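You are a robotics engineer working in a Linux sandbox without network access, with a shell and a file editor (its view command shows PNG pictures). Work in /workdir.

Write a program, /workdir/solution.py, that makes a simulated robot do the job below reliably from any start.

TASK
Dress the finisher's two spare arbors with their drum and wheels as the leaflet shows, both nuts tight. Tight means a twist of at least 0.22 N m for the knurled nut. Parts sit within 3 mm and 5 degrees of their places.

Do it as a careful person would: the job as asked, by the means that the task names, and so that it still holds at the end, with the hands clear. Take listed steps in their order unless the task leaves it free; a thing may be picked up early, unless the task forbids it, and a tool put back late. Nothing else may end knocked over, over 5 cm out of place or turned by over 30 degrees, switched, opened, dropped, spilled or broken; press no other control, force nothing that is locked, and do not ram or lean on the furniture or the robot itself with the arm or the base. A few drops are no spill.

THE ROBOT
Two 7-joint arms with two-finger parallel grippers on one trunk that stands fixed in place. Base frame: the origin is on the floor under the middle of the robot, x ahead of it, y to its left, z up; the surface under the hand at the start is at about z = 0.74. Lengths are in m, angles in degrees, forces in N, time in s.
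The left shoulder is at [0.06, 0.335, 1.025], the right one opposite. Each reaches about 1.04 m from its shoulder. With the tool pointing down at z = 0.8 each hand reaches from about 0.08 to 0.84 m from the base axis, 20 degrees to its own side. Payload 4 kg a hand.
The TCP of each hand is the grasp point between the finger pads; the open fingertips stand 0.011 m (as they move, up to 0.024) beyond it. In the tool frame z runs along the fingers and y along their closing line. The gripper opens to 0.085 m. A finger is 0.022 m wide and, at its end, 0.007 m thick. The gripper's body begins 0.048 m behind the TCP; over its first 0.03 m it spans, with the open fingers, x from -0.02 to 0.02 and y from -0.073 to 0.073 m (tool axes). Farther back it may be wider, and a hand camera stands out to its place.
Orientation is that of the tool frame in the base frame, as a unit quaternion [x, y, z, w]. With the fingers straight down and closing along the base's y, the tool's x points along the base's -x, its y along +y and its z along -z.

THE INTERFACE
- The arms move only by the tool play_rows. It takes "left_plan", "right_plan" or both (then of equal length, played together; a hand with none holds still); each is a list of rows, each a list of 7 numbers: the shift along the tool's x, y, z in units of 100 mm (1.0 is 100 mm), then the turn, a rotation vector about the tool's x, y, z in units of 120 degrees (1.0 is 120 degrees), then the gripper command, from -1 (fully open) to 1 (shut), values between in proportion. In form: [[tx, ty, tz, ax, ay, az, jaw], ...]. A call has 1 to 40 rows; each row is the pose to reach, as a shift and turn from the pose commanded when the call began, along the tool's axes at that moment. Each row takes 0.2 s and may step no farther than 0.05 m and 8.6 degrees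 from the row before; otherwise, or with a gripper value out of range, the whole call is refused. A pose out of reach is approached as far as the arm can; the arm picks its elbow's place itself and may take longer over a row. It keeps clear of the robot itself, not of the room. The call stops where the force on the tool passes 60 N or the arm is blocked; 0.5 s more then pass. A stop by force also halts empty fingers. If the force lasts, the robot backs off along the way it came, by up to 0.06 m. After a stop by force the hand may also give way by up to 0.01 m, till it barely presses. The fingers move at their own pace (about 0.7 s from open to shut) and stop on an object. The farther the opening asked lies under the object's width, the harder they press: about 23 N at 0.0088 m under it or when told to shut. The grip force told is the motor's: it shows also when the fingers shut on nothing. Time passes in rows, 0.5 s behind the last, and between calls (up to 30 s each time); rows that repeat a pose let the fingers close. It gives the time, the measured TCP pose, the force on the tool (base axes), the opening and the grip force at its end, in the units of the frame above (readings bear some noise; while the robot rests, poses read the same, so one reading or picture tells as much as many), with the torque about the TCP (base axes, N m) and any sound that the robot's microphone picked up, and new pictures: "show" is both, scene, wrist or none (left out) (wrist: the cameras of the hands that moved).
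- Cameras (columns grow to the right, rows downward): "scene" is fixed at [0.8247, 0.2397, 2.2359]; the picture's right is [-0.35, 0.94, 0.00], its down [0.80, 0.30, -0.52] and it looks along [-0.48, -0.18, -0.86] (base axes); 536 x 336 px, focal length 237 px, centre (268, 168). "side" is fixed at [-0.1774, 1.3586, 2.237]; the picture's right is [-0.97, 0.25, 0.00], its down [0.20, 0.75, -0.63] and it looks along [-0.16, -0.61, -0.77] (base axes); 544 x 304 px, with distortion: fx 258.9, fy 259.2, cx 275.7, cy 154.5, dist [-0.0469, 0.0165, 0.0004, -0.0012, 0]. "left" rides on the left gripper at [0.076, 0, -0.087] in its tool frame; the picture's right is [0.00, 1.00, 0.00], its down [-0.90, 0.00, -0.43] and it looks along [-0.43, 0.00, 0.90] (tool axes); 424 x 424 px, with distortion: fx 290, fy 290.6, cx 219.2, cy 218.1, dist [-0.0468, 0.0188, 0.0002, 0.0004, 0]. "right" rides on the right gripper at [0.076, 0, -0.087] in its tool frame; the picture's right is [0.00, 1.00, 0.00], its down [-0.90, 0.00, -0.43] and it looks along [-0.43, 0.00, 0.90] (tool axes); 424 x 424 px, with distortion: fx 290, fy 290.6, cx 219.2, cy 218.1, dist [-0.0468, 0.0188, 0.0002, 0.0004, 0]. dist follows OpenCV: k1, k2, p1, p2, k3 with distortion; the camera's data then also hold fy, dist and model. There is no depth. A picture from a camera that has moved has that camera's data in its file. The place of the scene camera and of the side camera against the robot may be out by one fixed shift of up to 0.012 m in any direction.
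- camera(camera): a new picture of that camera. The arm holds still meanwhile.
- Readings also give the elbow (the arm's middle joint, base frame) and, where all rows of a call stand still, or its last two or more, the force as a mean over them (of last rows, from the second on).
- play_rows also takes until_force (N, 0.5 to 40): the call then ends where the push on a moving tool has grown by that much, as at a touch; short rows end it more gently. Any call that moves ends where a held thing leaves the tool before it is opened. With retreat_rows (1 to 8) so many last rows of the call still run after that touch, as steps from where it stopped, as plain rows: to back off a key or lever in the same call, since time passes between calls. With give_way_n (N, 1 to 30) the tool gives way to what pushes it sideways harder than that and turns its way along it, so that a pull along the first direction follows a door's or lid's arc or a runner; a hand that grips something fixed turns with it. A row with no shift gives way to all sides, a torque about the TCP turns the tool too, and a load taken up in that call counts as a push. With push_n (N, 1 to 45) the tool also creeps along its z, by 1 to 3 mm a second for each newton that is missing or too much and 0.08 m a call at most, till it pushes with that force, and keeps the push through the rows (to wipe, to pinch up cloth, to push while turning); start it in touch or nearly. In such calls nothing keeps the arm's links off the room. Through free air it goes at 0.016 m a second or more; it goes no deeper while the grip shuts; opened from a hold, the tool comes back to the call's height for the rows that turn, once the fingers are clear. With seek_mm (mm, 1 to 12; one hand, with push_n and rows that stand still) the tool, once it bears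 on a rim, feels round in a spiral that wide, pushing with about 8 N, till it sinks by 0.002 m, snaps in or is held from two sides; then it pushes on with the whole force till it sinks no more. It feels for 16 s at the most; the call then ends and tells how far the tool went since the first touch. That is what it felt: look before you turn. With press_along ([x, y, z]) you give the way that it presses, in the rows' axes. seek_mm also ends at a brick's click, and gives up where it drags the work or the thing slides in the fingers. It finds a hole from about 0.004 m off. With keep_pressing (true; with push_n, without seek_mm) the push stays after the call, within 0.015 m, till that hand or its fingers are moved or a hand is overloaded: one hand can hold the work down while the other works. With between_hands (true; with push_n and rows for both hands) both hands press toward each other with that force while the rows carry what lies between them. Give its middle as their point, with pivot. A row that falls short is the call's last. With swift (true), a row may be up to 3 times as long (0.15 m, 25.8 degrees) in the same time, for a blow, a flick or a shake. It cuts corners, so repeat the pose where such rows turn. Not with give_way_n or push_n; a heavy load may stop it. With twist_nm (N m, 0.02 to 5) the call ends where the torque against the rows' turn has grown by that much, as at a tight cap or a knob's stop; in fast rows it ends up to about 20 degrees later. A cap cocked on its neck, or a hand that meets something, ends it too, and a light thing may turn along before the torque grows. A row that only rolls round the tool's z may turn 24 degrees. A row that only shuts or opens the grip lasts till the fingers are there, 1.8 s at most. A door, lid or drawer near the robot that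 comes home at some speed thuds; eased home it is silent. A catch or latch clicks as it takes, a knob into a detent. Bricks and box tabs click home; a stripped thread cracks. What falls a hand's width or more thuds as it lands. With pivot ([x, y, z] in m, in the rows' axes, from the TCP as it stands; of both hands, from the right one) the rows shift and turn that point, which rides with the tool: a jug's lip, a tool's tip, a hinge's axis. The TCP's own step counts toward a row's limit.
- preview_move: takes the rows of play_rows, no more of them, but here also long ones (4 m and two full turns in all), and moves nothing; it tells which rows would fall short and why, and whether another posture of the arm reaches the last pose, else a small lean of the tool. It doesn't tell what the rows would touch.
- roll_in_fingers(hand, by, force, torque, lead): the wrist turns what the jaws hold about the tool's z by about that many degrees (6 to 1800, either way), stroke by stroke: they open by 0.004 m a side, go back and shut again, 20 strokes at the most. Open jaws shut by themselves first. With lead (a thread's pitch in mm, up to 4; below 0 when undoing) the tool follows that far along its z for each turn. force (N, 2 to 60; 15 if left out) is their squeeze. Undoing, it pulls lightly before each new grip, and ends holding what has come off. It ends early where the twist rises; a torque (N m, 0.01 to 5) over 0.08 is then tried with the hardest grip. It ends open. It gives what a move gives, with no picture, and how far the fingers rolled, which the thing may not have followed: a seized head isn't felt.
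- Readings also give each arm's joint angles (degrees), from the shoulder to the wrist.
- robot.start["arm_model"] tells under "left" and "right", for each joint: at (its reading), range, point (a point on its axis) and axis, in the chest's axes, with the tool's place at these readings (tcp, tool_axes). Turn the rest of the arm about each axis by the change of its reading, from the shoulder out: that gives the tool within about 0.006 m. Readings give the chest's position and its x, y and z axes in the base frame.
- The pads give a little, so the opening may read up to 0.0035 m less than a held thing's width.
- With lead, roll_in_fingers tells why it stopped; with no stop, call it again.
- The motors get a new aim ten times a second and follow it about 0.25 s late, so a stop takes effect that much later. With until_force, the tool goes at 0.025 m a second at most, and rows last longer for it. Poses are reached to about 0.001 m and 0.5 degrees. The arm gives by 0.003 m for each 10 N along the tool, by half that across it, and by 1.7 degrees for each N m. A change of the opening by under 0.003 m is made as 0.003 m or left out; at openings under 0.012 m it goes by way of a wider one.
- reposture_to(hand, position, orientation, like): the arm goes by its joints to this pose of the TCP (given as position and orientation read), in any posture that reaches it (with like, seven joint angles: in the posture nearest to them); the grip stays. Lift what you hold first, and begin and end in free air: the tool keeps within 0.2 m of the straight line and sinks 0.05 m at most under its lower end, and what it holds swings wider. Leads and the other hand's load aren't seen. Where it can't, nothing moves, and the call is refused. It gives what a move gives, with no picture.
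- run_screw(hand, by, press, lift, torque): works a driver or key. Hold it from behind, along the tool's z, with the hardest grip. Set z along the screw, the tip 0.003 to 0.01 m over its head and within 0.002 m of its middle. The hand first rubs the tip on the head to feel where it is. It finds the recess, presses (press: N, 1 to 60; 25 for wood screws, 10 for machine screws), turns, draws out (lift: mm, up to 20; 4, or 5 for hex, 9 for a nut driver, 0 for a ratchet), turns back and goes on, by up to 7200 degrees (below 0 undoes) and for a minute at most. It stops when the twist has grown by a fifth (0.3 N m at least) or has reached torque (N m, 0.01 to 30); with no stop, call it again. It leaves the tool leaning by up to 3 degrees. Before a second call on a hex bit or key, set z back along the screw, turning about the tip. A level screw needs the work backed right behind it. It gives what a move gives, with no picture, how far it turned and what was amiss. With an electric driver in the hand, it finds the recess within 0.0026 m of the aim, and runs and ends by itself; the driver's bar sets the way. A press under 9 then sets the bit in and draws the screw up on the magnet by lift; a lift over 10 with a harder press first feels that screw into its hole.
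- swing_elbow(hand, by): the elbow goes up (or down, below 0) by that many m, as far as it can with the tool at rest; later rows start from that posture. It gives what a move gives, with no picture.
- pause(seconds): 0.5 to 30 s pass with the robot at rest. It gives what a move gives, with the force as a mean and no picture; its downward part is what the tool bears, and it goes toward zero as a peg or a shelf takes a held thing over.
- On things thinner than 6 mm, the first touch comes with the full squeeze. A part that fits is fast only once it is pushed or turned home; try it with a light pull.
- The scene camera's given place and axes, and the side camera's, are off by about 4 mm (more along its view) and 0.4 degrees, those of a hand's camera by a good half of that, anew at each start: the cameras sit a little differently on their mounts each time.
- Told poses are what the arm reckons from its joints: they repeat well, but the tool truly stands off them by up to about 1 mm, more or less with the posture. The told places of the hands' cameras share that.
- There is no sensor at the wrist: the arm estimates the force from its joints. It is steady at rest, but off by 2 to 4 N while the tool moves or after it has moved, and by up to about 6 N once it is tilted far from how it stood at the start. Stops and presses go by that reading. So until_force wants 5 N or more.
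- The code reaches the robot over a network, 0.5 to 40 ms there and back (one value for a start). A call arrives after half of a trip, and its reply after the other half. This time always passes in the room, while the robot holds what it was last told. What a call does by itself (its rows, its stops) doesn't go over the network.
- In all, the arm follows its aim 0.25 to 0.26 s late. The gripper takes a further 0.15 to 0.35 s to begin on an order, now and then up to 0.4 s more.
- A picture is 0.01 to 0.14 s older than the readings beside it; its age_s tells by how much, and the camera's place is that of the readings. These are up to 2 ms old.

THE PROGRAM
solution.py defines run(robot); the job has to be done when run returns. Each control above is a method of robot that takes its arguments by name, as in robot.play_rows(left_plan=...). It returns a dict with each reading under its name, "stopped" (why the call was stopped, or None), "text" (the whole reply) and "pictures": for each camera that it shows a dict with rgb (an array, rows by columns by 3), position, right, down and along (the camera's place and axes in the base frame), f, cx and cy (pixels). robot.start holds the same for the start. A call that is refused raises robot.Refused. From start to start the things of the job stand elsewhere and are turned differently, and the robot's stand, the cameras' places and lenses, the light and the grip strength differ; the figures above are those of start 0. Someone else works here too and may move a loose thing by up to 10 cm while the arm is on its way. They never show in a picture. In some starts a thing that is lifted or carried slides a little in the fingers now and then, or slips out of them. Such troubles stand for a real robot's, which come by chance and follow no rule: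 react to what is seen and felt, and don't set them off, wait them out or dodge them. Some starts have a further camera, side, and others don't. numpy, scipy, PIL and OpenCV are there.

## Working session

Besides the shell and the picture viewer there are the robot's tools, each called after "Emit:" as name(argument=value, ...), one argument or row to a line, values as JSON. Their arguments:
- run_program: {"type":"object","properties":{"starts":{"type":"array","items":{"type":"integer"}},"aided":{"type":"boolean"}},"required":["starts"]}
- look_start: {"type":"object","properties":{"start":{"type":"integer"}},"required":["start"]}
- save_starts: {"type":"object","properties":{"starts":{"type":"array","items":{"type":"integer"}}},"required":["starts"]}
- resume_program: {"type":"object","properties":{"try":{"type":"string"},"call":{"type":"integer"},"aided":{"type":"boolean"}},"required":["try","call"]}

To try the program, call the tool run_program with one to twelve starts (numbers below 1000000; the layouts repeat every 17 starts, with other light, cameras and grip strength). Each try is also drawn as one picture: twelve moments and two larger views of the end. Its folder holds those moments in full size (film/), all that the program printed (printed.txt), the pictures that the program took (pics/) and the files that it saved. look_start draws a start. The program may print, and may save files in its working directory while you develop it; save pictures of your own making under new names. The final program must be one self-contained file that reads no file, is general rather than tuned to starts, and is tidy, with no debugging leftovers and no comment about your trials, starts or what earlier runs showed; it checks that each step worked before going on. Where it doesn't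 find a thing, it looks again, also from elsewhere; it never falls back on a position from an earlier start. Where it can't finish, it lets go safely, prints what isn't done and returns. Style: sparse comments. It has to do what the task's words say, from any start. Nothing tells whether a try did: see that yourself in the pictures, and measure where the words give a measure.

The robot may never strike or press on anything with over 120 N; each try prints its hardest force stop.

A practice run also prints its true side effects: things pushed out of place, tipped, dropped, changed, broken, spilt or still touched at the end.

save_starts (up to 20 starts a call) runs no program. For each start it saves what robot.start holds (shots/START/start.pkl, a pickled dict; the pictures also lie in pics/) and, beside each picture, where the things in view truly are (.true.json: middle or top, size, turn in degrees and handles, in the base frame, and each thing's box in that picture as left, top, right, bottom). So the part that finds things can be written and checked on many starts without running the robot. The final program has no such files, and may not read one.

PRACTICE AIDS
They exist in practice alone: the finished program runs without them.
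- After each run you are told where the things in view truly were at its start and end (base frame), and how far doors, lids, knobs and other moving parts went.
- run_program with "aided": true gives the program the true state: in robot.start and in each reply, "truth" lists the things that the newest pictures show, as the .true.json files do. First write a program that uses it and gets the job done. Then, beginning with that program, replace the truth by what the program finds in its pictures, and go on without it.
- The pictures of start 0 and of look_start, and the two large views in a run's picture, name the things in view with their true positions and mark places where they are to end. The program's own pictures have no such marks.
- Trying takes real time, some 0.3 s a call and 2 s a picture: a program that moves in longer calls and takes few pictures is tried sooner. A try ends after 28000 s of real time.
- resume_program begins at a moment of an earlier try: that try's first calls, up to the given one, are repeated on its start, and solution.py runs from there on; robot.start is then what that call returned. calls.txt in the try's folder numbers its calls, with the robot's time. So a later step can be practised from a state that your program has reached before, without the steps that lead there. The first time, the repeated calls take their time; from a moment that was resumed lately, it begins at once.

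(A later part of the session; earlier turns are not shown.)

```bash
cd /workdir && cat src/b_vision.py
```

```text
# ---------------------------------------------------------------- pictures

class View:
    """A hand camera's picture; mount is the camera's error (shift, turn) in its own axes."""

    def __init__(self, picture, position, axes, gap, mount):
        self.rgb = cv2.GaussianBlur(np.asarray(picture['rgb'], np.float32), (0, 0), 0.7)
        self.told_axes = np.array([picture[k] for k in ('right', 'down', 'along')], float)
        self.told_eye = np.array(picture['position'], float)
        self.focal = np.array([picture['f'], picture.get('fy', picture['f'])], float)
        self.centre = np.array([picture['cx'], picture['cy']], float)
        self.dist = np.array(picture.get('dist', np.zeros(5)), float)
        self.remount(mount)
        self.tool = position, axes
        self.hand = hand_boxes(gap + 0.003)[:7]
        self.open = np.ones(self.rgb.shape[:2], np.uint8)
        for box in self.hand:
            corners = np.array(list(product(*box.T))) @ axes.T + position
            hull = cv2.convexHull(self.project(corners).round().astype(np.int32))
            cv2.fillConvexPoly(self.open, hull, 0)
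        self.open = cv2.erode(self.open, np.ones((9, 9), np.uint8), borderValue=0).astype(np.float32)
        self.wood = self.table_colour()

    def remount(self, mount):
        self.axes = Rotation.from_rotvec(mount[3:]).as_matrix() @ self.told_axes
        self.eye = self.told_eye + mount[:3] @ self.told_axes

    def project(self, points):
        q = (points - self.eye) @ self.axes.T
        depth = np.maximum(q[..., 2], 0.005)
        x, y = q[..., 0] / depth, q[..., 1] / depth
        k1, k2, p1, p2, k3 = self.dist
        r2 = np.minimum(x * x + y * y, 2.0)
        g = 1 + r2 * (k1 + r2 * (k2 + r2 * k3))
        bent = np.stack([x * g + 2 * p1 * x * y + p2 * (r2 + 2 * x * x),
                         y * g + 2 * p2 * x * y + p1 * (r2 + 2 * y * y)], -1)
        return bent * self.focal + self.centre

    def sees(self, points):
        return sample(self.open, self.project(points)) > 0.99

    def reaches(self, points):
        """Like sees, but also for points between the fingers."""
        position, axes = self.tool
        start = (points - position) @ axes
        ray = (self.eye - position) @ axes - start
        ends = (self.hand[:, :, None] - start) / np.where(np.abs(ray) < 1e-9, 1e-9, ray)
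        blocked = np.maximum(ends.min(1).max(-1), 0) < np.minimum(ends.max(1).min(-1), 1)
        uv = self.project(points)
        return ~blocked.any(0) & ((uv > 4) & (uv < np.array(self.open.shape[::-1]) - 5)).all(1)

    def field(self):
        """The middle and half width of the patch of table in view."""
        height = self.eye[2] - TABLE
        return self.eye[:2] + self.axes[2, :2] * height / max(-self.axes[2, 2], 0.5), 0.72 * height

    def colours(self, points):
        return sample(self.rgb, self.project(points))

    def table_colour(self):
        pixels = self.rgb[::3, ::3][self.open[::3, ::3] > 0] + 1
        tint = tint_of(pixels)
        warm = (tint[:, 0] > 0.08) & (tint[:, 1] > 0.05)
        return np.median(pixels[warm] if warm.sum() > 200 else pixels, axis=0)

    @cached_property
    def surfaces(self):
        """Masks of bare table, of grey or white things and of blue ones."""
        rgb = cv2.GaussianBlur(self.rgb, (0, 0), 1.2)
        red, green = np.moveaxis(tint_of(rgb) - tint_of(self.wood), -1, 0)
        alike = (np.abs(red - green * 0.8) < 0.075) & (np.abs(red + green) < 0.28) & (self.open > 0)
        light = np.log(rgb.mean(-1) + 4)
        usual = cv2.GaussianBlur(light * alike, (0, 0), 30) / (cv2.GaussianBlur(alike * 1.0, (0, 0), 30) + 1e-6)
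        bare = ndimage.binary_opening(alike & (light < usual + 0.25), iterations=3)
        return np.dstack([bare, (red + green < -0.35) & (red > -0.48), (red < -0.5) & (green < -0.55)]).astype(np.float32)


def sample(image, uv):
    flat = uv.reshape(-1, 2).astype(np.float32)
    count = len(flat)
    padded = np.zeros((count // 1024 + 1, 1024, 2), np.float32)
    padded.reshape(-1, 2)[:count] = flat
    values = cv2.remap(image, padded, None, cv2.INTER_LINEAR, borderMode=cv2.BORDER_REPLICATE)
    return values.reshape(-1, *image.shape[2:])[:count].reshape(uv.shape[:-1] + image.shape[2:])


def tint_of(rgb):
    """Log ratios red to green and green to blue, which shadows leave alone."""
    logs = np.log(rgb + 4.0)
    return logs[..., :2] - logs[..., 1:]


def plane(xs, ys, z):
    x, y = np.meshgrid(xs, ys, indexing='ij')
    return np.stack([x, y, np.full_like(x, z)], -1)


def ring(radius, z, count):
    a = (np.arange(count) + 0.5) * 2 * np.pi / count
    return np.stack([radius * np.cos(a), radius * np.sin(a), np.full(count, z)], -1)


def hidden(points, eye, cylinders, margin):
    """Which points lie behind upright cylinders (x, y, radius, bottom, top) as seen from the eye."""
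    out = np.zeros(len(points), bool)
    ray = eye - points
    rise = np.where(np.abs(ray[:, 2]) < 1e-9, 1e-9, ray[:, 2])
    for x, y, radius, bottom, top in cylinders:
        start = points[:, :2] - (x, y)
        ends = (np.array([[bottom - margin], [top + margin]]) - points[:, 2]) / rise
        first, last = np.maximum(ends.min(0), 0), np.minimum(ends.max(0), 1)
        nearest = -(start * ray[:, :2]).sum(1) / np.maximum((ray[:, :2] ** 2).sum(1), 1e-12)
        t = np.clip(nearest, first, last)
        out |= (first < last) & (norm(start + t[:, None] * ray[:, :2]) < radius + margin)
    return out


@dataclass(eq=False)
class Thing:
    """A shape at a place: base is the middle of its underside, axes its frame."""
    shape: Shape
    base: np.ndarray
    axes: np.ndarray = None
    score: float = 0.0
    doubtful: bool = False

    def __post_init__(self):
        self.base = np.array(self.base, float)
        self.axes = np.eye(3) if self.axes is None else self.axes

    @property
    def xy(self):
        return self.middle[:2]

    @property
    def middle(self):
        return self.base + self.axes[:, 2] * self.shape.height / 2

    @property
    def lean(self):
        return np.degrees(np.arccos(min(abs(self.axes[2, 2]), 1)))

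    @property
    def depth(self):
        """How far its lowest point lies under its middle."""
        lean, half = np.radians(self.lean), self.shape.height / 2
        return max(r * np.sin(lean) + (half - bottom) * np.cos(lean) for r, bottom, _ in self.shape.solids)

    def moved(self, shift, turn=(0, 0, 0)):
        axes = Rotation.from_rotvec(turn).as_matrix() @ self.axes
        return Thing(self.shape, self.middle + shift - axes[:, 2] * self.shape.height / 2, axes)

    def facing(self, direction):
        """The same thing with the end that is turned this way as its top; all parts are alike at both ends."""
        return self if self.axes[:, 2] @ direction >= 0 else self.moved(0, self.axes[:, 0] * np.pi)

    def cylinders(self):
        if self.lean > 8:
            return [(*self.xy, self.shape.radius, self.middle[2] - self.depth, self.middle[2] + self.depth)]
        return [(*self.xy, r, self.base[2] + a, self.base[2] + b) for r, a, b in self.shape.solids]

    def place(self, local):
        return local @ self.axes.T + self.base

    def surface(self):
        rings = [ring(r, z, int(8 + r * 1300)) for radius, a, b in self.shape.solids
                 for z in np.linspace(a, b, int((b - a) / 0.012) + 2)
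                 for r in (np.arange(radius, 0.003, -0.012) if z in (a, b) else [radius])]
        return self.place(np.vstack(rings))

    def edges(self, eye):
        """The edges that show from the eye: points and tangents, in the thing's own frame."""
        eye = (eye - self.base) @ self.axes
        points, tangents = [], []
        for radius, z in self.shape.circles:
            points.append(ring(radius, z if eye[2] > self.shape.height / 2 else self.shape.height - z,
                               int(20 + 1300 * radius)))
            tangents.append(np.cross(UP, points[-1]) / radius)
        for radius, a, b in self.shape.solids:
            z = np.arange(a + 0.002, b - 0.001, 0.003)
            for side in (-1, 1) if norm(eye[:2]) > radius * 1.2 else ():
                angle = np.arctan2(eye[1], eye[0]) + side * np.arccos(radius / norm(eye[:2]))
                points.append(np.outer(z, UP) + (radius * np.cos(angle), radius * np.sin(angle), 0))
                tangents.append(np.outer(np.ones_like(z), UP))
        points, tangents = np.vstack(points), np.vstack(tangents)
        shown = ~hidden(points, eye, [(0, 0, *s) for s in self.shape.solids], -0.0003)
        return points[shown], tangents[shown]

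    def outline(self, view, others=()):
        """Its edges as far as the view shows them, and their share of all."""
        points, tangents = self.edges(view.eye)
        shown = view.reaches(self.place(points)) & ~hidden(self.place(points), view.eye, others, 0.001)
        return points[shown], tangents[shown], shown.mean()


def resting(shape, z, lean=0.0, heading=0.0):
    """A part over the origin that touches the height z."""
    thing = Thing(shape, (0, 0, -shape.height / 2)).moved(0, np.radians(lean) * np.array(
        [np.cos(np.radians(heading)), np.sin(np.radians(heading)), 0]))
    return thing.moved((z + thing.depth) * UP)


def edge_frames(view, thing, points, tangents):
    uv = view.project(thing.place(points))
    along = unit(view.project(thing.place(points + 0.0003 * tangents)) - uv)
    return uv, along[:, ::-1] * (1, -1), along


def edge_strength(view, uv, across, along, offsets):
    """Relative contrast across and along each edge, at offsets (pixels) from it."""
    at = uv[:, None] + offsets[None, :, None] * across[:, None]
    level = sample(view.rgb, at).mean((1, 2))[:, None] + 25
    return [norm(sample(view.rgb, at + 0.7 * d[:, None]) - sample(view.rgb, at - 0.7 * d[:, None])) / level
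            for d in (across, along)]


def match(views, thing, others=()):
    """How well the edges of the pictures bear a thing out (0 to 1), and the share of it in view."""
    marks, shares = [], []
    for view in views:
        points, tangents, share = thing.outline(view, others)
        shares.append(share)
        if len(points):
            across, along = edge_strength(view, *edge_frames(view, thing, points, tangents),
                                          np.array([-0.6, 0, 0.6]))
            marks.append(((across ** 2 - along ** 2) / (across ** 2 + along ** 2 + 0.012)).mean(1))
    return (np.concatenate(marks).mean() if marks else 0.0), max(shares, default=0.0)


def fit(sightings, spread, others=(), windows=(6, 4, 2.5, 2)):
    """Least squares on edges. sightings(x) yields (view, thing) for parameters x near zero."""
    spread = np.asarray(spread, float)
    x = np.zeros(len(spread))
    for window in windows:
        offsets = np.arange(-window, window + 0.1, 0.25)
        edges = []
        for view, thing in sightings(x):
            points, tangents, _ = thing.outline(view, others)
            uv, across, along = edge_frames(view, thing, points, tangents)
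            strength, sideways = edge_strength(view, uv, across, along, offsets)
            merit = (strength - 0.5 * sideways) * np.exp(-0.7 * (offsets / window) ** 2)
            merit[:, 1:-1][(strength[:, 1:-1] < strength[:, :-2]) | (strength[:, 1:-1] < strength[:, 2:])] = 0
            merit[:, [0, -1]] = 0
            best, peak = merit.argmax(1), merit.max(1)
            edges.append((points, uv + offsets[best, None] * across, across, peak / (peak + 0.15)))

        def misses(x):
            return np.concatenate([((view.project(thing.place(points)) - found) * across).sum(1)
                                   for (view, thing), (points, found, across, _) in zip(sightings(x), edges)])

        weight = np.concatenate([e[3] for e in edges])
        miss = misses(x)
        slope = np.stack([misses(x + 0.1 * step) - miss for step in np.diag(spread)], 1) / 0.1
        change = np.zeros(len(x))
        for _ in range(4):
            w = 0.3 * weight / (1 + ((miss + slope @ change) / (0.25 * window)) ** 2)
            change = -np.linalg.solve(slope.T * w @ slope + np.eye(len(x)), slope.T * w @ miss + x / spread)
        x = x + change * spread
    return x


def refine(views, thing, others=(), spread=(0.004, 0.004), frame=np.eye(3), **options):
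    """The thing moved onto the edges in the views; spread is for the frame's x, y, z and two leans."""
    def at(x):
        x = np.pad(x, (0, 6 - len(x)))
        return thing.moved(frame @ x[:3], frame @ x[3:])

    best = at(fit(lambda x: ((view, at(x)) for view in views), spread, others, **options))
    best.score = match(views, best, others)[0]
    return best


def tint_at(view, points, others=()):
    """Tint and log brightness at these points, against the table's."""
    shown = view.reaches(points) & ~hidden(points, view.eye, others, 0.001)
    colour = np.median(view.colours(points[shown] if shown.any() else points), axis=0)
    return (*(tint_of(colour) - tint_of(view.wood)), np.log((colour.mean() + 4) / (view.wood.mean() + 4)))


def edge_field(view, grid):
    """The direction of the picture's edges on a level grid, as complex numbers of twice their angle."""
    image = view.colours(grid)
    level = 6 * (image.mean(-1, keepdims=True) + 25)
    slope = (cv2.Sobel(image, cv2.CV_32F, 0, 1) + 1j * cv2.Sobel(image, cv2.CV_32F, 1, 0)) / level
    field = (slope ** 2).sum(-1) / ((np.abs(slope) ** 2).sum(-1) + 0.012) * view.sees(grid)
    return ndimage.gaussian_filter(field, 0.6).astype(np.complex64)


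def candidates(view, models, middle, reach, count):
    """The likeliest places within reach of the middle for each model, a thing over the origin."""
    cell, tile = 0.0015, 32
    tiles = int(2 * reach / cell / tile) + 1
    rim = int(0.09 / cell)
    steps = (np.arange(tiles * tile + 2 * rim) - rim - tiles * tile // 2) * cell
    fields, found = {}, []
    for model in models:
        z = round(model.middle[2] + (model.depth if model.lean < 5 else 0), 3)
        grid = plane(middle[0] + steps, middle[1] + steps, z)
        if z not in fields:
            fields[z] = np.lib.stride_tricks.sliding_window_view(edge_field(view, grid), (tile, tile))
        marks = np.zeros(grid.shape[:2])
        for i, j in product(range(rim, rim + tiles * tile, tile), repeat=2):
            if not view.sees(grid[i:i + tile:8, j:j + tile:8]).any():
                continue
            centre = grid[i + tile // 2, j + tile // 2]
            eye = view.eye - centre * (1, 1, 0)
            points, tangents = model.edges(eye)
            rays = model.place(np.array([points, points + 0.0003 * tangents])) - eye
            flat = (eye + rays * ((z - eye[2]) / rays[..., 2:]))[..., :2]
            di, dj = np.clip(np.round(flat[0] / cell).astype(int), -rim, rim).T
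            along = unit(flat[1] - flat[0]) @ (1, 1j)
            marks[i:i + tile, j:j + tile] = np.tensordot(
                -np.conj(along ** 2).astype(np.complex64), fields[z][i + di, j + dj], 1).real / len(di)
        i, j = np.nonzero((marks == ndimage.maximum_filter(marks, 9)) & (marks > 0.14))
        for k in np.argsort(-marks[i, j])[:count]:
            found.append(model.moved(grid[i[k], j[k]] * (1, 1, 0)))
            found[-1].score = marks[i[k], j[k]]
    return sorted(found, key=lambda thing: -thing.score)
```

```bash
cd /workdir && cat src/c_bench.py src/z_dev.py build.sh mkexp.py ed.py exp4.py faults1.py
```

```text
# ---------------------------------------------------------------- the bench

def looks_like(view, thing, others=()):
    """Whether the colours suit the part."""
    shape, sight = thing.shape, unit(view.eye - thing.middle)
    thing = thing.facing(sight)

    def face(radius, z):
        return tint_at(view, thing.place(ring(radius, z, 32)), others)

    end_on = thing.lean < 45 and thing.axes[:, 2] @ sight > 0.5
    if end_on:
        red, green, light = face((shape.circles[0][0] + shape.circles[1][0]) / 2, shape.height)
    else:
        wall = thing.place(ring(shape.radius, shape.height / 2, 32))
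        red, green, light = tint_at(view, wall[(wall - thing.middle) @ sight > 0.4 * shape.radius], others)
    if shape is FELT:
        return red < -0.42 and green < -0.48
    if shape is BRUSH:
        return red > -0.27 and light > face(0.035, 0.023)[2] + 0.3
    if shape is SLEEVE:
        return red > 0.08
    if shape is SPACER:
        return green > -0.15 and red < 0.1 and (green > 0.2 or light > 0.35)
    grey = -0.5 < red < -0.1 and -0.56 < green < -0.13
    if shape is DRUM:
        return grey and (face(0.0195, 0.05)[2] < light - 0.1 if end_on else light < 0.1)
    return grey and (shape is NUT or light > -0.4)


def overlap(a, b):
    return norm(a.xy - b.xy) < 0.85 * (a.shape.radius + b.shape.radius)


def intersect(a, b):
    """Whether two things would share space."""
    for one, other in ((a, b), (b, a)):
        local = (np.vstack([one.surface(), one.middle]) - other.base) @ other.axes
        for radius, bottom, top in other.shape.solids:
            if ((norm(local[:, :2]) < radius - 0.003) & (local[:, 2] > bottom + 0.002)
                    & (local[:, 2] < top - 0.002)).any():
                return True
    return False


def surface_at(views, points):
    """Per view: whether the points are in sight, and the three surface masks there."""
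    seen = np.array([view.sees(points) for view in views])
    masks = np.array([sample(view.surfaces, view.project(points)) > 0.5 for view in views])
    return seen, np.moveaxis(masks, -1, 0) & seen


class Bench:
    """What is known of the bench: the plate, its arbors, the parts and whatever else is in the way."""
    CELL = 0.005
    XS, YS = np.arange(0.15, 1.15, CELL), np.arange(-0.9, 0.8, CELL)

    def __init__(self):
        self.views = []
        self.plate = None
        self.arbors = {}
        self.loose = []
        self.fitted = []
        self.pegs = []
        self.clutter = np.zeros((0, 3))
        self.bare = self.paper = np.zeros((len(self.XS), len(self.YS)), bool)

    def things(self, but=None):
        return [t for t in (*self.arbors.values(), *self.fitted, *self.loose) if t is not but]

    def cylinders(self, but=None):
        return [c for thing in self.things(but) for c in thing.cylinders()]

    def cell(self, xy):
        return tuple(int(np.abs(axis - value).argmin()) for axis, value in zip((self.XS, self.YS), xy))

    def on_plate(self, points, margin=0.0):
        middle, lengthwise = self.plate
        offset = points[..., :2] - middle
        return ((np.abs(offset @ lengthwise) < PLATE_SIZE[0] / 2 + margin)
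                & (np.abs(offset @ (lengthwise[::-1] * (1, -1))) < PLATE_SIZE[1] / 2 + margin))

    def find_arbors(self):
        xs, ys = np.arange(0.2, 1.0, 0.002), np.arange(-0.7, 0.6, 0.002)
        seen, (_, _, blue) = surface_at(self.views, plane(xs, ys, PLATE_TOP))
        blue = ndimage.binary_fill_holes(ndimage.binary_closing(blue.sum(0) > 0.4 * seen.sum(0), iterations=3))
        labels, count = ndimage.label(ndimage.binary_opening(blue, iterations=3))
        options = []
        for label in range(1, count + 1):
            i, j = np.nonzero(labels == label)
            middle, size, angle = cv2.minAreaRect(np.stack([xs[i], ys[j]], 1).astype(np.float32))
            if abs(max(size) - PLATE_SIZE[0]) > 0.04 or abs(min(size) - PLATE_SIZE[1]) > 0.03:
                continue
            angle = np.radians(angle + (90 if size[1] > size[0] else 0))
            for side in (-1, 1):
                half = side * ARBOR_SPACING / 2 * np.array([np.cos(angle), np.sin(angle)])
                options.append([refine(self.views, Thing(shape, (*(middle + sign * half), TABLE)))
                                for shape, sign in ((SHORT, 1), (TALL, -1))])
        if not options:
            return False
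        self.set_arbors(*max(options, key=lambda pair: pair[0].score + pair[1].score))
        return True

    def set_arbors(self, short, tall):
        self.arbors = {SHORT: short, TALL: tall}
        self.plate = (short.xy + tall.xy) / 2, unit(short.xy - tall.xy)

    def map_surfaces(self):
        seen, (bare, grey, _) = surface_at(self.views, plane(self.XS, self.YS, TABLE))
        self.bare = bare.any(0)
        grey = ndimage.binary_closing(grey.any(0) & ~self.bare, iterations=2)
        grey &= ~self.on_plate(plane(self.XS, self.YS, TABLE), 0.03) & (self.XS > 0.35)[:, None]
        self.paper = ndimage.binary_opening(grey, np.ones((15, 15)))
        self.paper = ndimage.binary_dilation(self.paper, iterations=8, mask=grey)
        self.unseen = ~seen.any(0)

    def map_clutter(self):
        """Points on all that is not bare table nor a known thing; leaflets and walls rise steeply."""
        grid = plane(self.XS, self.YS, TABLE)
        standing = ~self.bare & ~self.unseen & ~self.on_plate(grid, 0.01) & (self.XS > 0.3)[:, None]
        cylinders = self.cylinders()
        board = np.zeros_like(standing)
        for thing in self.things():
            distance = norm(grid[..., :2] - thing.xy)
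            standing &= distance > thing.shape.radius + 0.006
            board |= (distance < 0.062) & (thing.shape is FLANGE)
        board &= standing
        standing &= ~board
        points = grid[standing]
        blank = np.array([hidden(points, view.eye, cylinders, 0.006) | ~view.sees(points) for view in self.views])
        standing[standing] = ~blank.all(0)
        points = grid[ndimage.binary_opening(standing, np.ones((3, 3)))]
        layers = [grid[board] + 0.008 * UP]
        for height in (0.008, 0.02, 0.035, 0.05):
            points = points[~surface_at(self.views, points + (height - 0.006) * UP)[1][0].any(0)]
            layers.append(points + height * UP)
        depth = np.cumsum(np.cumsum(self.paper, 0) > 0, 0) * self.CELL
        for share in (0.25, 0.5, 0.75, 1.0):
            layers.append((grid + np.minimum(1.6 * depth, 0.3)[..., None] * share * UP)[depth > 0][::3])
        layers.append(grid[self.on_plate(grid, 0.002)] + (PLATE_TOP - TABLE) * UP)
        self.clutter = np.vstack(layers)

    def search(self, views, shape, z, known):
        """Upright parts of this shape with the underside at z, best first."""
        others = [c for thing in known for c in thing.cylinders()]
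        found = []
        for view in views:
            for guess in candidates(view, [resting(shape, z)], *view.field(), 8):
                if (not self.paper[self.cell(guess.xy)] and not any(overlap(guess, t) for t in known)
                        and all(norm(t.xy - guess.xy) > 0.008 for t in found) and looks_like(view, guess, others)):
                    found.append(self.confirm(views, guess, others))
        best = []
        for thing in sorted(found, key=lambda t: -t.score):
            if thing.score > 0.5 and not any(overlap(thing, t) for t in best):
                best.append(thing)
        return best

    def search_astray(self, views, shape, known, area=None):
        """A part that may have fallen: on the table or on something, upright, leaning or on its side."""
        others = [c for thing in known for c in thing.cylinders()]
        tops = {round(c[4], 3) for thing in self.fitted for c in thing.cylinders() if c[2] > 0.026}
        models = [resting(shape, z) for z in {TABLE, 0.748, PUCK_TOP, 0.764, 0.776, 0.79} | tops]
        if shape.radius > 1.5 * shape.height:
            models += [resting(shape, z, 25, heading) for z in (TABLE, PLATE_TOP) for heading in range(0, 360, 45)]
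        else:
            models += [resting(shape, z, 90, heading) for z in (TABLE, PLATE_TOP) for heading in range(0, 180, 15)]

        def possible(thing):
            return not any(intersect(thing, t) for t in known if overlap(thing, t))

        fits = []
        for view in views:
            guesses = [guess for guess in candidates(view, models, *(area or view.field()), 4)
                       if not self.paper[self.cell(guess.xy)] and looks_like(view, guess, others) and possible(guess)]
            for guess in guesses[:12]:
                showing = [v for v in views if guess.outline(v, others)[2] > 0.45]
                if showing:
                    free = refine(showing, guess, others, (0.006, 0.006, 0.008, 0.2, 0.2, 0.2),
                                  windows=(9, 7, 5, 3, 2, 2))
                    best = self.settled(showing, free, known)
                    best.score -= 0.1 * (len(showing) < 2) + 0.2 * any(norm(best.xy - t.xy) < 0.008 for t in known)
                    fits.append(best)
        fits = [thing.facing(UP) for thing in fits
                if thing.score > 0.36 and thing.middle[2] - thing.depth > TABLE - 0.005 and possible(thing)]
        return max(fits, key=lambda thing: thing.score, default=None)

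    def settled(self, views, thing, known):
        """The thing squarely on table, plate or peg, if that explains the views as well or nothing else bears it."""
        others = [c for t in known for c in t.cylinders()]
        heading = np.degrees(np.arctan2(thing.axes[1, 2], thing.axes[0, 2])) + 90
        raised = self.on_plate(thing.xy) or any(norm(thing.xy - peg) < 0.014 for peg in self.pegs)
        guess = resting(thing.shape, PUCK_TOP if raised else TABLE, 90 * (thing.lean > 45), heading)
        square = refine(views, guess.moved(thing.middle * (1, 1, 0)), others, (0.004, 0.004, 1e-5, 1e-4, 1e-4, 0.1))
        props = np.vstack([self.clutter] + [t.surface() for t in known])[:, :2]
        if norm(props - thing.xy).min() > max(thing.shape.radius, thing.shape.height / 2) + 0.005:
            square.score = max(square.score, 0.8 * thing.score)
        elif 1.08 * square.score < thing.score:
            return thing
        square.score *= 1.08
        return square

    @staticmethod
    def confirm(views, guess, others):
        """The guess as fitted in each view that shows it, averaged."""
        shares = np.array([guess.outline(view, others)[2] for view in views])
        fits = [refine([view], guess, others, windows=(5, 3, 2))
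                for view, share in zip(views, shares) if share > max(0.9 * shares.max(), 0.5)]
        if not fits:
            return Thing(guess.shape, guess.base)
        scores = np.array([max(t.score, 0.01) for t in fits])
        return Thing(guess.shape, np.average([t.base for t in fits], 0, scores ** 2),
                     score=(scores.max() + scores.mean()) / 2)

    def find_parts(self, wanted):
        """Look through the overview pictures for the wanted parts; returns those still missing."""
        self.loose = []
        missing = []
        for shape in (BRUSH, FELT, SLEEVE, DRUM, FLANGE, NUT, SPACER):
            count = wanted.count(shape)
            if count:
                found = self.search(self.views, shape, PUCK_TOP if shape is FLANGE else TABLE, self.things())
                self.loose += found[:count]
                missing += [shape] * (count - len(found))
        self.pegs = [thing.xy for thing in self.loose if thing.shape is FLANGE]
        return missing

    def obstacles(self, but=None, extra=()):
        return np.vstack([self.clutter] + [thing.surface() for thing in (*self.things(but), *extra)])

    def free_spots(self, shape, arms):
        """Places on bare table with room for this shape that these arms reach, best first."""
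        grid = plane(self.XS, self.YS, TABLE)
        free = ndimage.binary_closing(self.bare, iterations=3)
        for thing in self.things():
            free &= norm(grid[..., :2] - thing.xy) > thing.shape.radius
        room = ndimage.distance_transform_edt(free) * self.CELL - shape.radius
        far = np.max([norm(grid[..., :2] - arm.shoulder[:2]) for arm in arms], 0) > 0.66
        merit = np.minimum(room, 0.07) - 0.1 * norm(grid[..., :2] - (0.42, -0.03)) - far - (grid[..., 0] < 0.35)
        while True:
            spot = grid[np.unravel_index(merit.argmax(), merit.shape)]
            yield spot
            merit[(norm(grid - spot) < 0.035) | (room < 0.012)] = -np.inf
            if merit.max() < -0.5:
                return


def clearance(points, position, axes, gap):
    """Least distance of the hand from the points, on its way in along its z; below 0 if it cuts them."""
    local = (points - position) @ axes
    boxes = hand_boxes(gap)
    boxes[:, 0, 2] = -0.5
    outside = np.maximum(boxes[:, None, 0] - local, local - boxes[:, None, 1])
    return (norm(np.maximum(outside, 0)) + np.minimum(outside.max(-1), 0)).min(initial=1.0)




# ---- development wrapper
import pickle, traceback, time
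np.set_printoptions(precision=4, suppress=True, linewidth=200)
_LOG = []; _REC = []; _TRACE = []; _STATE = {'t': 0, 'n': 0, 'truth': [], 'job': None}
def _fmt(x):
    if isinstance(x, tuple): return ' '.join(_fmt(y) for y in x)
    if isinstance(x, np.ndarray): return '[' + ' '.join(('%.1f' if abs(x).max() > 1.3 or abs(x[-1]) < 0.3 and abs(x).max() > 0.09 else '%.4f') % y for y in x) + ']'
    if isinstance(x, (float, np.floating)): return '%.4g' % x
    return str(x)
def note(*a):
    _LOG.append('%5.0f #%d ' % (_STATE['t'], _STATE['n']) + ' '.join(_fmt(x) for x in a).replace('\n', ' | '))
    job = _STATE['job']
    if a[0] in ('load', 'down', 'seek', 'started') and job.worker.load and _STATE['truth']:
        h = job.worker.held()
        t = min(_STATE['truth'], key=lambda t: norm(np.array(t['centre']) - h.middle))
        if a[0] == 'load': _LOG[-1] += ' err %.1f %.1f %.1f tilt %s' % (*((h.middle - t['centre']) * 1000), t['tilt'])
    if a[0] in ('on', 'hunt') and _STATE['truth']:
        import inspect
        L = inspect.stack()[1].frame.f_locals; h = L.get('best') or L.get('found') or L['part']
        T = [t for t in _STATE['truth'] if t['name'].endswith(h.shape.name)]
        if T:
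            t = min(T, key=lambda t: norm(np.array(t['centre']) - h.middle))
            _LOG[-1] += ' err %.1f %.1f %.1f tilt %s' % (*((h.middle - t['centre']) * 1000), t['tilt'])
class _Robot:
    def __init__(s, r): s._r = r; s.start = r.start; s.Refused = r.Refused
    def __getattr__(s, name):
        f = getattr(s._r, name)
        def call(**kw):
            _STATE['n'] += 1
            try: o = f(**kw)
            except s.Refused as e:
                note('REFUSED', name, e); raise
            _STATE['t'] = o.get('t', _STATE['t'])
            if 'right_elbow' in o: _TRACE.append((_STATE['n'], name, {k: o[k] for k in o if k.split('_')[0] in ('left', 'right')}))
            if o.get('pictures'): _STATE['truth'] = o.get('truth', [])
            odd = {k[:40]: str(v)[:90] for k, v in o.items() if v and ('reach' in k or k == 'heard')}
            if name != 'swing_elbow' and (odd or (o.get('stopped') and 'until_force' not in kw)): note('!', name[:4], str(o.get('stopped')).split('hand): ')[-1][:60], odd or '')
            return o
        return call
_view = Arm.view
def _keep(arm):
    v = _view(arm)
    import inspect
    _REC.append(dict(n=_STATE['n'], who=inspect.stack()[1].function, hand=arm.name, position=arm.position, axes=arm.axes, gap=arm.gap,
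                     mount=arm.mount, truth=_STATE['truth'], eye=v.told_eye, load=arm.load and (arm.load.shape.name, arm.load.base, arm.load.axes)))
    return v
Arm.view = _keep
_init = Job.__init__
def _init2(s, r): _init(s, r); _STATE['job'] = s
Job.__init__ = _init2
_run = run
def run(robot):
    try: _run(_Robot(robot))
    except Exception: note(traceback.format_exc()); print(traceback.format_exc()[-600:])
    job = _STATE['job']
    open('log.txt', 'w').write('\n'.join(_LOG) + '\n')
    pickle.dump(dict(rec=_REC, trace=_TRACE, arbors=[a.base for a in job.bench.arbors.values()], mounts=[a.mount for a in job.arms]), open('rec.pkl', 'wb'))
    print('t %.0f calls %d cpu %.0f' % (_STATE['t'], _STATE['n'], time.process_time()))
# ---- fault injection: FAULTS = [(part name, nth pick of it, height over table, tilt, (x, y) or None)]
FAULTS = []; where_n = 8
_picks = {}
_pick = Job.pick
def _pick2(s, part, grasp):
    ok = _pick(s, part, grasp)
    if not ok: return ok
    name = part.shape.name; _picks[name] = _picks.get(name, 0) + 1
    for n, k, h, tilt, where in FAULTS:
        if (n, k) == (name, _picks[name]):
            arm = grasp.arm
            xy = arm.position[:2]
            if where == 'free': xy = max(list(s.bench.free_spots(arm.load.shape, [arm]))[:where_n], key=lambda p: norm(p[:2] - arm.shoulder[:2]))[:2]
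            elif where is not None: xy = s.bench.arbors[where[0]].xy + where[1:]
            yaw = arm.easy_yaw(xy) + min(range(-130, 131, 10), key=lambda t: abs(t) + 1000 * sum(
                not arm.reaches(np.array([*xy, z]), arm.easy_yaw(xy) + t, tilt) for z in (TABLE + h, 0.96)))
            arm.travel((*xy, 0.96), yaw, tilt)
            arm.move((*xy, TABLE + h), yaw, tilt, hold=1)
            o = arm.opening; arm.grip(0.085); arm.grip(o)
            note('FAULT', name, xy, h, tilt)
            return s.carries(arm)
    return ok
Job.pick = _pick2
#!/bin/bash
cd /workdir; cat src/[a-y]_*.py > sol.py
if [ "$1" = dev ]; then cat sol.py src/z_dev.py > solution.py; elif [ "$1" = final ]; then cp sol.py solution.py; fi
"""mkexp.py RUN BODY: solution.py = sol.py + state of RUN + experiment body"""
import sys, pickle, glob, os
os.system('./build.sh')
R=pickle.load(open(glob.glob(f'/workdir/runs/{sys.argv[1]}*')[0]+'/rec.pkl','rb'))
src=open('sol.py').read()+'\nMOUNTS=%s\nARBORS=%s\n'%([m.tolist() for m in R['mounts']],[a.tolist() for a in R['arbors']])
src+='''
def restore(robot):
    job = Job(robot)
    for arm, m in zip(job.arms, MOUNTS): arm.mount = np.array(m); arm.calibrated = True
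    job.bench.set_arbors(Thing(SHORT, ARBORS[0]), Thing(TALL, ARBORS[1]))
    return job
def tell(arm, tag, name='knurled nut'):
    arm.view()
    t = min((t for t in _STATE['truth'] if t['name'] == name), key=lambda t: norm(np.array(t['centre']) - arm.position), default=None)
    print(tag, 't %.0f' % _STATE['t'], 'tcp', arm.position.round(4), 'yaw %.0f' % arm.yaw, 'gap', arm.gap, 'true', t and (t['centre'], t['tilt'], t.get('turn')), 'F', arm.reply[arm.name + '_wrist_force'], 'M', arm.reply[arm.name + '_moment'][2], str(arm.stopped)[:70])
'''+open(sys.argv[2]).read()+open('src/z_dev.py').read()
open('solution.py','w').write(src)
A,B,C,D,E,Z=['/workdir/src/'+n+'.py' for n in 'a_head b_vision c_bench d_arm e_job z_dev'.split()]
def sub(f, a, b):
    s=open(f).read(); assert s.count(a)==1, (f,a,s.count(a))
    open(f,'w').write(s.replace(a,b))
def between(f, a, z, b):
    s=open(f).read(); assert s.count(a)==1, (f,a,s.count(a))
    i=s.index(a); j=s.index(z,i+len(a))
    open(f,'w').write(s[:i]+b+s[j:])
def run(robot):
    job = restore(robot)
    arm = job.worker
    arm.opening = 0.0456
    def say(tag):
        arm.view()
        t = min((t for t in _STATE['truth'] if t['name'] == 'steel flange'), key=lambda t: norm(np.array(t['centre']) - arm.position))
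        print(tag, '%.1f' % _STATE['t'], ((np.array(t['centre']) - arm.position) * 1000).round(1), t['tilt'], t['yaw'], arm.gap, arm.squeeze, arm.stopped[:40])
    say('start')
    arm.move(arm.position + 0.03 * UP)
    say('up')
    for k in range(14):
        arm.play([[0] * 6] * 2)
        say(k)
FAULTS += [('rubber drum', 1, 0.08, -52, 'free'), ('sanding sleeve', 1, 0.08, -52, 'free'), ('brass spacer', 1, 0.09, -58, 'free'),
           ('knurled nut', 1, 0.12, -58, 'free'), ('flange', 1, 0.2, 0, (SHORT, 0.04, 0.0)), ('felt wheel', 1, 0.12, -30, 'free')]
```

```bash
cd /workdir && ls runs | tail -20; cut -c1-170 runs/029_start41/log.txt | head -90; ls runs/029_start41; cat tr2.py
```

```text
019_start46
019_start47
019_start48
019_start49
019_start50
020_start41
021_start41
022_start41
023_start41
024_start41
025_start45
026_start35
027_start45
028_start38
028_start40
028_start41
029_start38
029_start40
029_start41
030_start41
   64 #37 fetch flange [0.6546 -0.1818 0.7560] 0 right -116 0 0.0113
   78 #42 track 0.81 [0.5 1.4 0.0]
   84 #46 pregrasp 0.64 [-0.5 -0.2 0.0]
   94 #53 FAULT flange [0.6 -0.0] 0.2 0
   95 #54 LOST flange [0.5941 -0.0335 0.9397]
  101 #60 coarse [0.6185 -0.0323 0.7492] 18 0.79
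  117 #65 hunt flange [0.6185 -0.0322 0.7481] 17 0.76 err -0.3 -0.1 -1.1 tilt 18
  117 #65 fetch flange [0.6185 -0.0322 0.7481] 17 right -182 12 0.0095
  129 #68 track 0.94 [0.1 0.1 0.0]
  134 #72 pregrasp 0.8 [-1.0 -0.0 0.0]
  140 #76 put down [0.4150 -0.0350 0.7400] 20 -5 1.04
  151 #84 fetch flange [0.6707 -0.0924 0.7560] 0 right -108 0 0.014
  155 #87 track 0.79 [0.5 0.5 0.0]
  160 #90 pregrasp 0.66 [-0.7 -0.4 0.0]
  170 #97 load 0.81 [-0.1 -0.3 13.4] -0.4 err 0.4 -0.2 0.9 tilt 0
  175 #100 down 0.0004 [0.5553 -0.0340 0.7965]
  185 #106 on flange 0.87 [0.1 0.3 -1.4] 0.2 err 0.2 0.2 -1.4 tilt 0
  185 #106 fetch flange [0.6886 -0.0045 0.7560] 0 left 102 -12 0.0122
  213 #120 track 0.89 [-0.7 1.7 0.0]
  219 #124 pregrasp 0.59 [-0.5 1.2 0.0]
  224 #128 put down [0.3500 -0.1450 0.7400] 0 -12 1.04
  236 #136 fetch flange [0.4150 -0.0350 0.7400] 0 right -140 0 0.0359
  245 #140 track 0.89 [1.3 1.2 0.0]
  250 #144 pregrasp 0.78 [-0.6 -0.7 0.0]
  256 #148 ! play the held thing left the tool; the commanded pose is now the  {'heard': 'thud'}
  257 #149 ! play None {'heard': 'thud'}
  257 #149 LOST flange [0.5226 -0.1359 0.9601]
  262 #154 hunt flange None err -33.6 -102.0 -35.9 tilt 0
  262 #154 fetch flange [0.7049 0.0844 0.7560] 0 left 159 0 0.0107
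  273 #158 track 0.92 [-1.8 1.0 0.0]
  279 #162 pregrasp 0.58 [-2.6 1.4 0.0]
  283 #165 put down [0.4150 -0.0350 0.7400] 0 0 1.04
  294 #172 fetch flange [0.4150 -0.0350 0.7400] 0 right -140 0 0.0359
  303 #176 track 0.88 [-0.3 -1.2 0.0]
  309 #180 pregrasp 0.77 [-0.6 -0.3 0.0]
  315 #184 ! play the held thing left the tool; the commanded pose is now the  {'heard': 'thud'}
  316 #185 LOST flange [0.5376 -0.1505 0.9590]
  326 #191 on flange 0.2 [-0.1 0.1 26.4] 0.2 err 22.8 -62.0 46.4 tilt 0
  331 #195 coarse [0.5328 -0.1042 0.7560] 0 0.98
  349 #200 hunt flange [0.5325 -0.1043 0.7560] 0 0.96 err 0.5 -0.3 -0.0 tilt 0
  349 #200 fetch flange [0.5325 -0.1043 0.7560] 0 right -284 0 0.0037
  358 #203 track 0.9 [-0.5 -0.7 0.0]
  363 #207 pregrasp 0.76 [0.3 0.7 0.0]
  375 #215 load 0.8 [-0.3 0.3 15.3] 0.2 err -0.3 -0.4 0.2 tilt 0
  380 #218 down 0.0003 [0.5553 -0.1659 0.8248]
  391 #224 on flange 0.89 [0.1 -0.1 -1.7] 0.2 err 0.1 -0.2 -1.7 tilt 0
  391 #224 fetch rubber drum [0.4740 -0.1533 0.7400] 0 right -156 0 0.0163
  398 #229 track 0.79 [-1.6 -1.5 0.0]
  403 #233 pregrasp 0.75 [-0.6 -0.2 0.0]
  419 #242 FAULT rubber drum [0.4 0.2] 0.08 -52
  420 #243 LOST rubber drum [0.4200 0.2153 0.8197]
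  427 #250 coarse [0.4381 0.2153 0.7650] 90 0
  447 #256 hunt rubber drum [0.3888 0.2039 0.7650] 90 0.59 err 0.2 -0.7 1.0 tilt 90
  447 #256 fetch rubber drum [0.4376 0.2148 0.7650] 90 left 190 25 0.0358
  462 #260 track 0.66 [1.0 1.0 0.0]
  466 #263 pregrasp 0.52 [-1.8 0.1 0.0]
  472 #267 put down [0.4250 -0.0650 0.7400] 90 -55 1.034
  479 #271 ! play the held thing left the tool; the commanded pose is now the  {'heard': 'thud'}
  480 #272 LOST rubber drum [0.4166 -0.0734 0.8418]
  496 #283 coarse [0.2651 -0.2214 0.7650] 90 0
  513 #288 hunt rubber drum [0.2071 -0.2426 0.7650] 90 0.42 err -1.3 -0.5 0.0 tilt 90
  513 #288 fetch rubber drum [0.2264 -0.1964 0.7650] 90 right -114 25 1
  524 #291 track 0.72 [1.8 1.4 0.0]
  530 #295 pregrasp 0.63 [-0.2 -0.5 0.0]
  536 #299 put down [0.3550 0.2050 0.7400] -70 -55 1.039
  546 #304 ! play None {'right hand out of reach, approached as f': 'row 2 (row 2: the arm would meet the other arm; short by 0.026 m and 0.0 degrees)'}
  547 #305 ! play None {'right hand out of reach, approached as f': 'row 1 (row 1: the arm would meet the other arm; short by 0.033 m and 0.0 degrees)'}
  548 #307 ! play None {'right hand out of reach, approached as f': 'row 1 (row 1: the arm would meet the other arm; short by 0.034 m and 0.0 degrees)'}
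  548 #308 ! play None {'right hand out of reach, approached as f': 'row 1 (row 1: the arm would meet the other arm; short by 0.034 m and 0.0 degrees)'}
  549 #309 ! play None {'right hand out of reach, approached as f': 'row 1 (row 1: the arm would meet the other arm; short by 0.005 m and 0.0 degrees)'}
  551 #310 ! play None {'heard': 'thud'}
  555 #315 coarse [0.1778 0.2395 0.7650] 90 0.42
  576 #321 hunt rubber drum None err 175.2 -9.9 14.2 tilt 51
calls.txt
film
film.png
log.txt
pics
printed.txt
rec.pkl
solution.py
import pickle,sys,glob
from sol import *
R=pickle.load(open(glob.glob(f'runs/{sys.argv[1]}*')[0]+'/rec.pkl','rb')); h=sys.argv[2]
rng=[tuple(map(int,a.split('-'))) for a in sys.argv[3:]]
for n,name,o in R['trace']:
    if any(a<=n<=b for a,b in rng):
        ax=Rotation.from_quat(o[h+'_orientation']).as_matrix(); p=np.array(o[h+'_position'])
        print(n,name[:5],'%.3f %.3f %.4f'%tuple(p),'y%.0f t%.0f'%(np.degrees(np.arctan2(-ax[0,1],ax[1,1])),np.degrees(np.arctan2(-ax[2,0],-ax[2,2]))),'J',*['%.0f'%j for j in o[h+'_joint angles']],'E %.2f %.2f %.2f'%tuple(o[h+'_elbow']),'g',o[h+'_finger_gap'],o[h+'_finger_force'],'F',*o[h+'_wrist_force'])
```

```bash
cd /workdir && cat runs/029_start41/printed.txt | cut -c1-400 | tail -30; python tr2.py 029_start41 right 144-150 180-186; python tr2.py 029_start41 left 263-272; sed -n '140,150p' runs/029_start41/calls.txt | cut -c1-250
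```

```text
Stopped: no rubber drum in sight
Not done: rubber drum on the sanding arbor
Not done: sanding sleeve on the sanding arbor
Not done: brush wheel on the polishing arbor
Not done: brass spacer on the polishing arbor
Not done: felt wheel on the polishing arbor
Not done: flange on the sanding arbor
Not done: flange on the polishing arbor
Not done: knurled nut on the sanding arbor
Not done: knurled nut on the polishing arbor
t 670 calls 352 cpu 116
145 play_ 0.417 -0.034 0.7608 y-140 t0 J 35 44 -8 102 10 34 -8 E 0.30 -0.17 1.33 g 0.058 43.4 F 0.8 1.6 5.2
146 play_ 0.417 -0.034 0.7608 y-140 t0 J 35 44 -8 102 10 34 -8 E 0.30 -0.17 1.33 g 0.058 43.8 F 0.6 1.2 5.7
147 play_ 0.417 -0.034 0.9600 y-140 t0 J 31 26 -12 90 5 65 -4 E 0.22 -0.24 1.40 g 0.058 43.4 F -0.3 0.0 0.3
148 play_ 0.522 -0.136 0.9599 y-170 t0 J 21 30 -2 82 1 68 -14 E 0.26 -0.26 1.39 g 0.0455 0.2 F -0.2 -0.2 2.1
149 play_ 0.523 -0.136 0.9601 y-170 t0 J 21 30 -2 82 1 68 -14 E 0.26 -0.26 1.39 g 0.0455 0.0 F -0.8 -1.0 1.8
150 play_ 0.523 -0.136 0.9601 y-170 t0 J 21 30 -2 82 1 68 -14 E 0.26 -0.26 1.39 g 0.0715 0.0 F -0.3 -0.7 1.8
181 play_ 0.414 -0.037 0.7606 y-140 t-0 J 37 43 -4 104 5 33 -4 E 0.29 -0.16 1.33 g 0.0559 43.8 F 0.0 0.7 4.0
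182 play_ 0.414 -0.037 0.7606 y-140 t-0 J 37 43 -4 104 5 33 -4 E 0.29 -0.16 1.33 g 0.0559 44.2 F 0.4 0.9 3.8
183 play_ 0.414 -0.037 0.9608 y-140 t-0 J 36 25 -5 91 2 64 -1 E 0.20 -0.23 1.41 g 0.0559 44.1 F 0.5 0.0 0.8
184 play_ 0.537 -0.150 0.9591 y-175 t-0 J 24 31 5 81 -3 68 -13 E 0.26 -0.25 1.39 g 0.0453 0.0 F -0.2 -0.2 3.3
185 play_ 0.538 -0.150 0.9590 y-175 t-0 J 24 31 5 81 -3 68 -13 E 0.26 -0.25 1.39 g 0.0453 0.0 F -1.2 0.4 3.8
186 play_ 0.538 -0.150 0.9590 y-175 t-0 J 24 31 5 81 -3 68 -13 E 0.26 -0.25 1.39 g 0.0725 0.1 F -1.1 0.5 3.9
264 play_ 0.423 0.212 0.7790 y-169 t25 J 22 48 17 96 -22 64 -3 E 0.35 0.22 1.30 g 0.0453 18.0 F 1.9 -1.5 3.1
265 play_ 0.423 0.212 0.7790 y-169 t25 J 22 48 17 96 -22 64 -3 E 0.35 0.22 1.30 g 0.0453 18.0 F 1.8 -1.4 3.2
266 play_ 0.448 0.217 0.8332 y-169 t25 J 21 45 18 89 -20 74 -5 E 0.34 0.23 1.32 g 0.0453 17.8 F 1.6 0.8 -2.6
267 play_ 0.448 0.218 0.9604 y-169 t25 J 22 35 20 81 -17 91 -9 E 0.29 0.25 1.37 g 0.0453 18.5 F 2.4 1.5 -1.9
268 play_ 0.447 0.217 0.9596 y-169 t0 J 33 18 23 102 -9 61 -18 E 0.18 0.26 1.42 g 0.0453 18.8 F 1.1 0.3 -0.5
269 play_ 0.416 -0.073 0.9579 y-138 t-0 J 62 36 25 74 -15 73 -79 E 0.18 0.11 1.36 g 0.0453 18.4 F 1.4 0.7 -0.2
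270 play_ 0.417 -0.073 0.9608 y-138 t-55 J 94 56 44 70 19 79 -109 E 0.04 -0.02 1.26 g 0.0453 18.3 F 1.3 -0.5 -1.2
271 play_ 0.417 -0.073 0.8418 y-137 t-55 J 93 66 41 73 15 70 -116 E 0.05 -0.06 1.19 g 0.0405 0.0 F 1.7 0.3 0.0
272 play_ 0.417 -0.073 0.8418 y-137 t-55 J 93 66 41 73 15 70 -116 E 0.05 -0.06 1.19 g 0.0405 0.1 F 1.7 0.3 0.7
140 244.6 s camera
141 245.6 s play_rows
142 246.5 s play_rows
143 250.4 s play_rows
144 250.5 s camera
145 252.0 s play_rows
146 253.0 s play_rows
147 254.9 s play_rows
148 256.2 s play_rows
149 257.2 s play_rows
150 258.7 s play_rows
```

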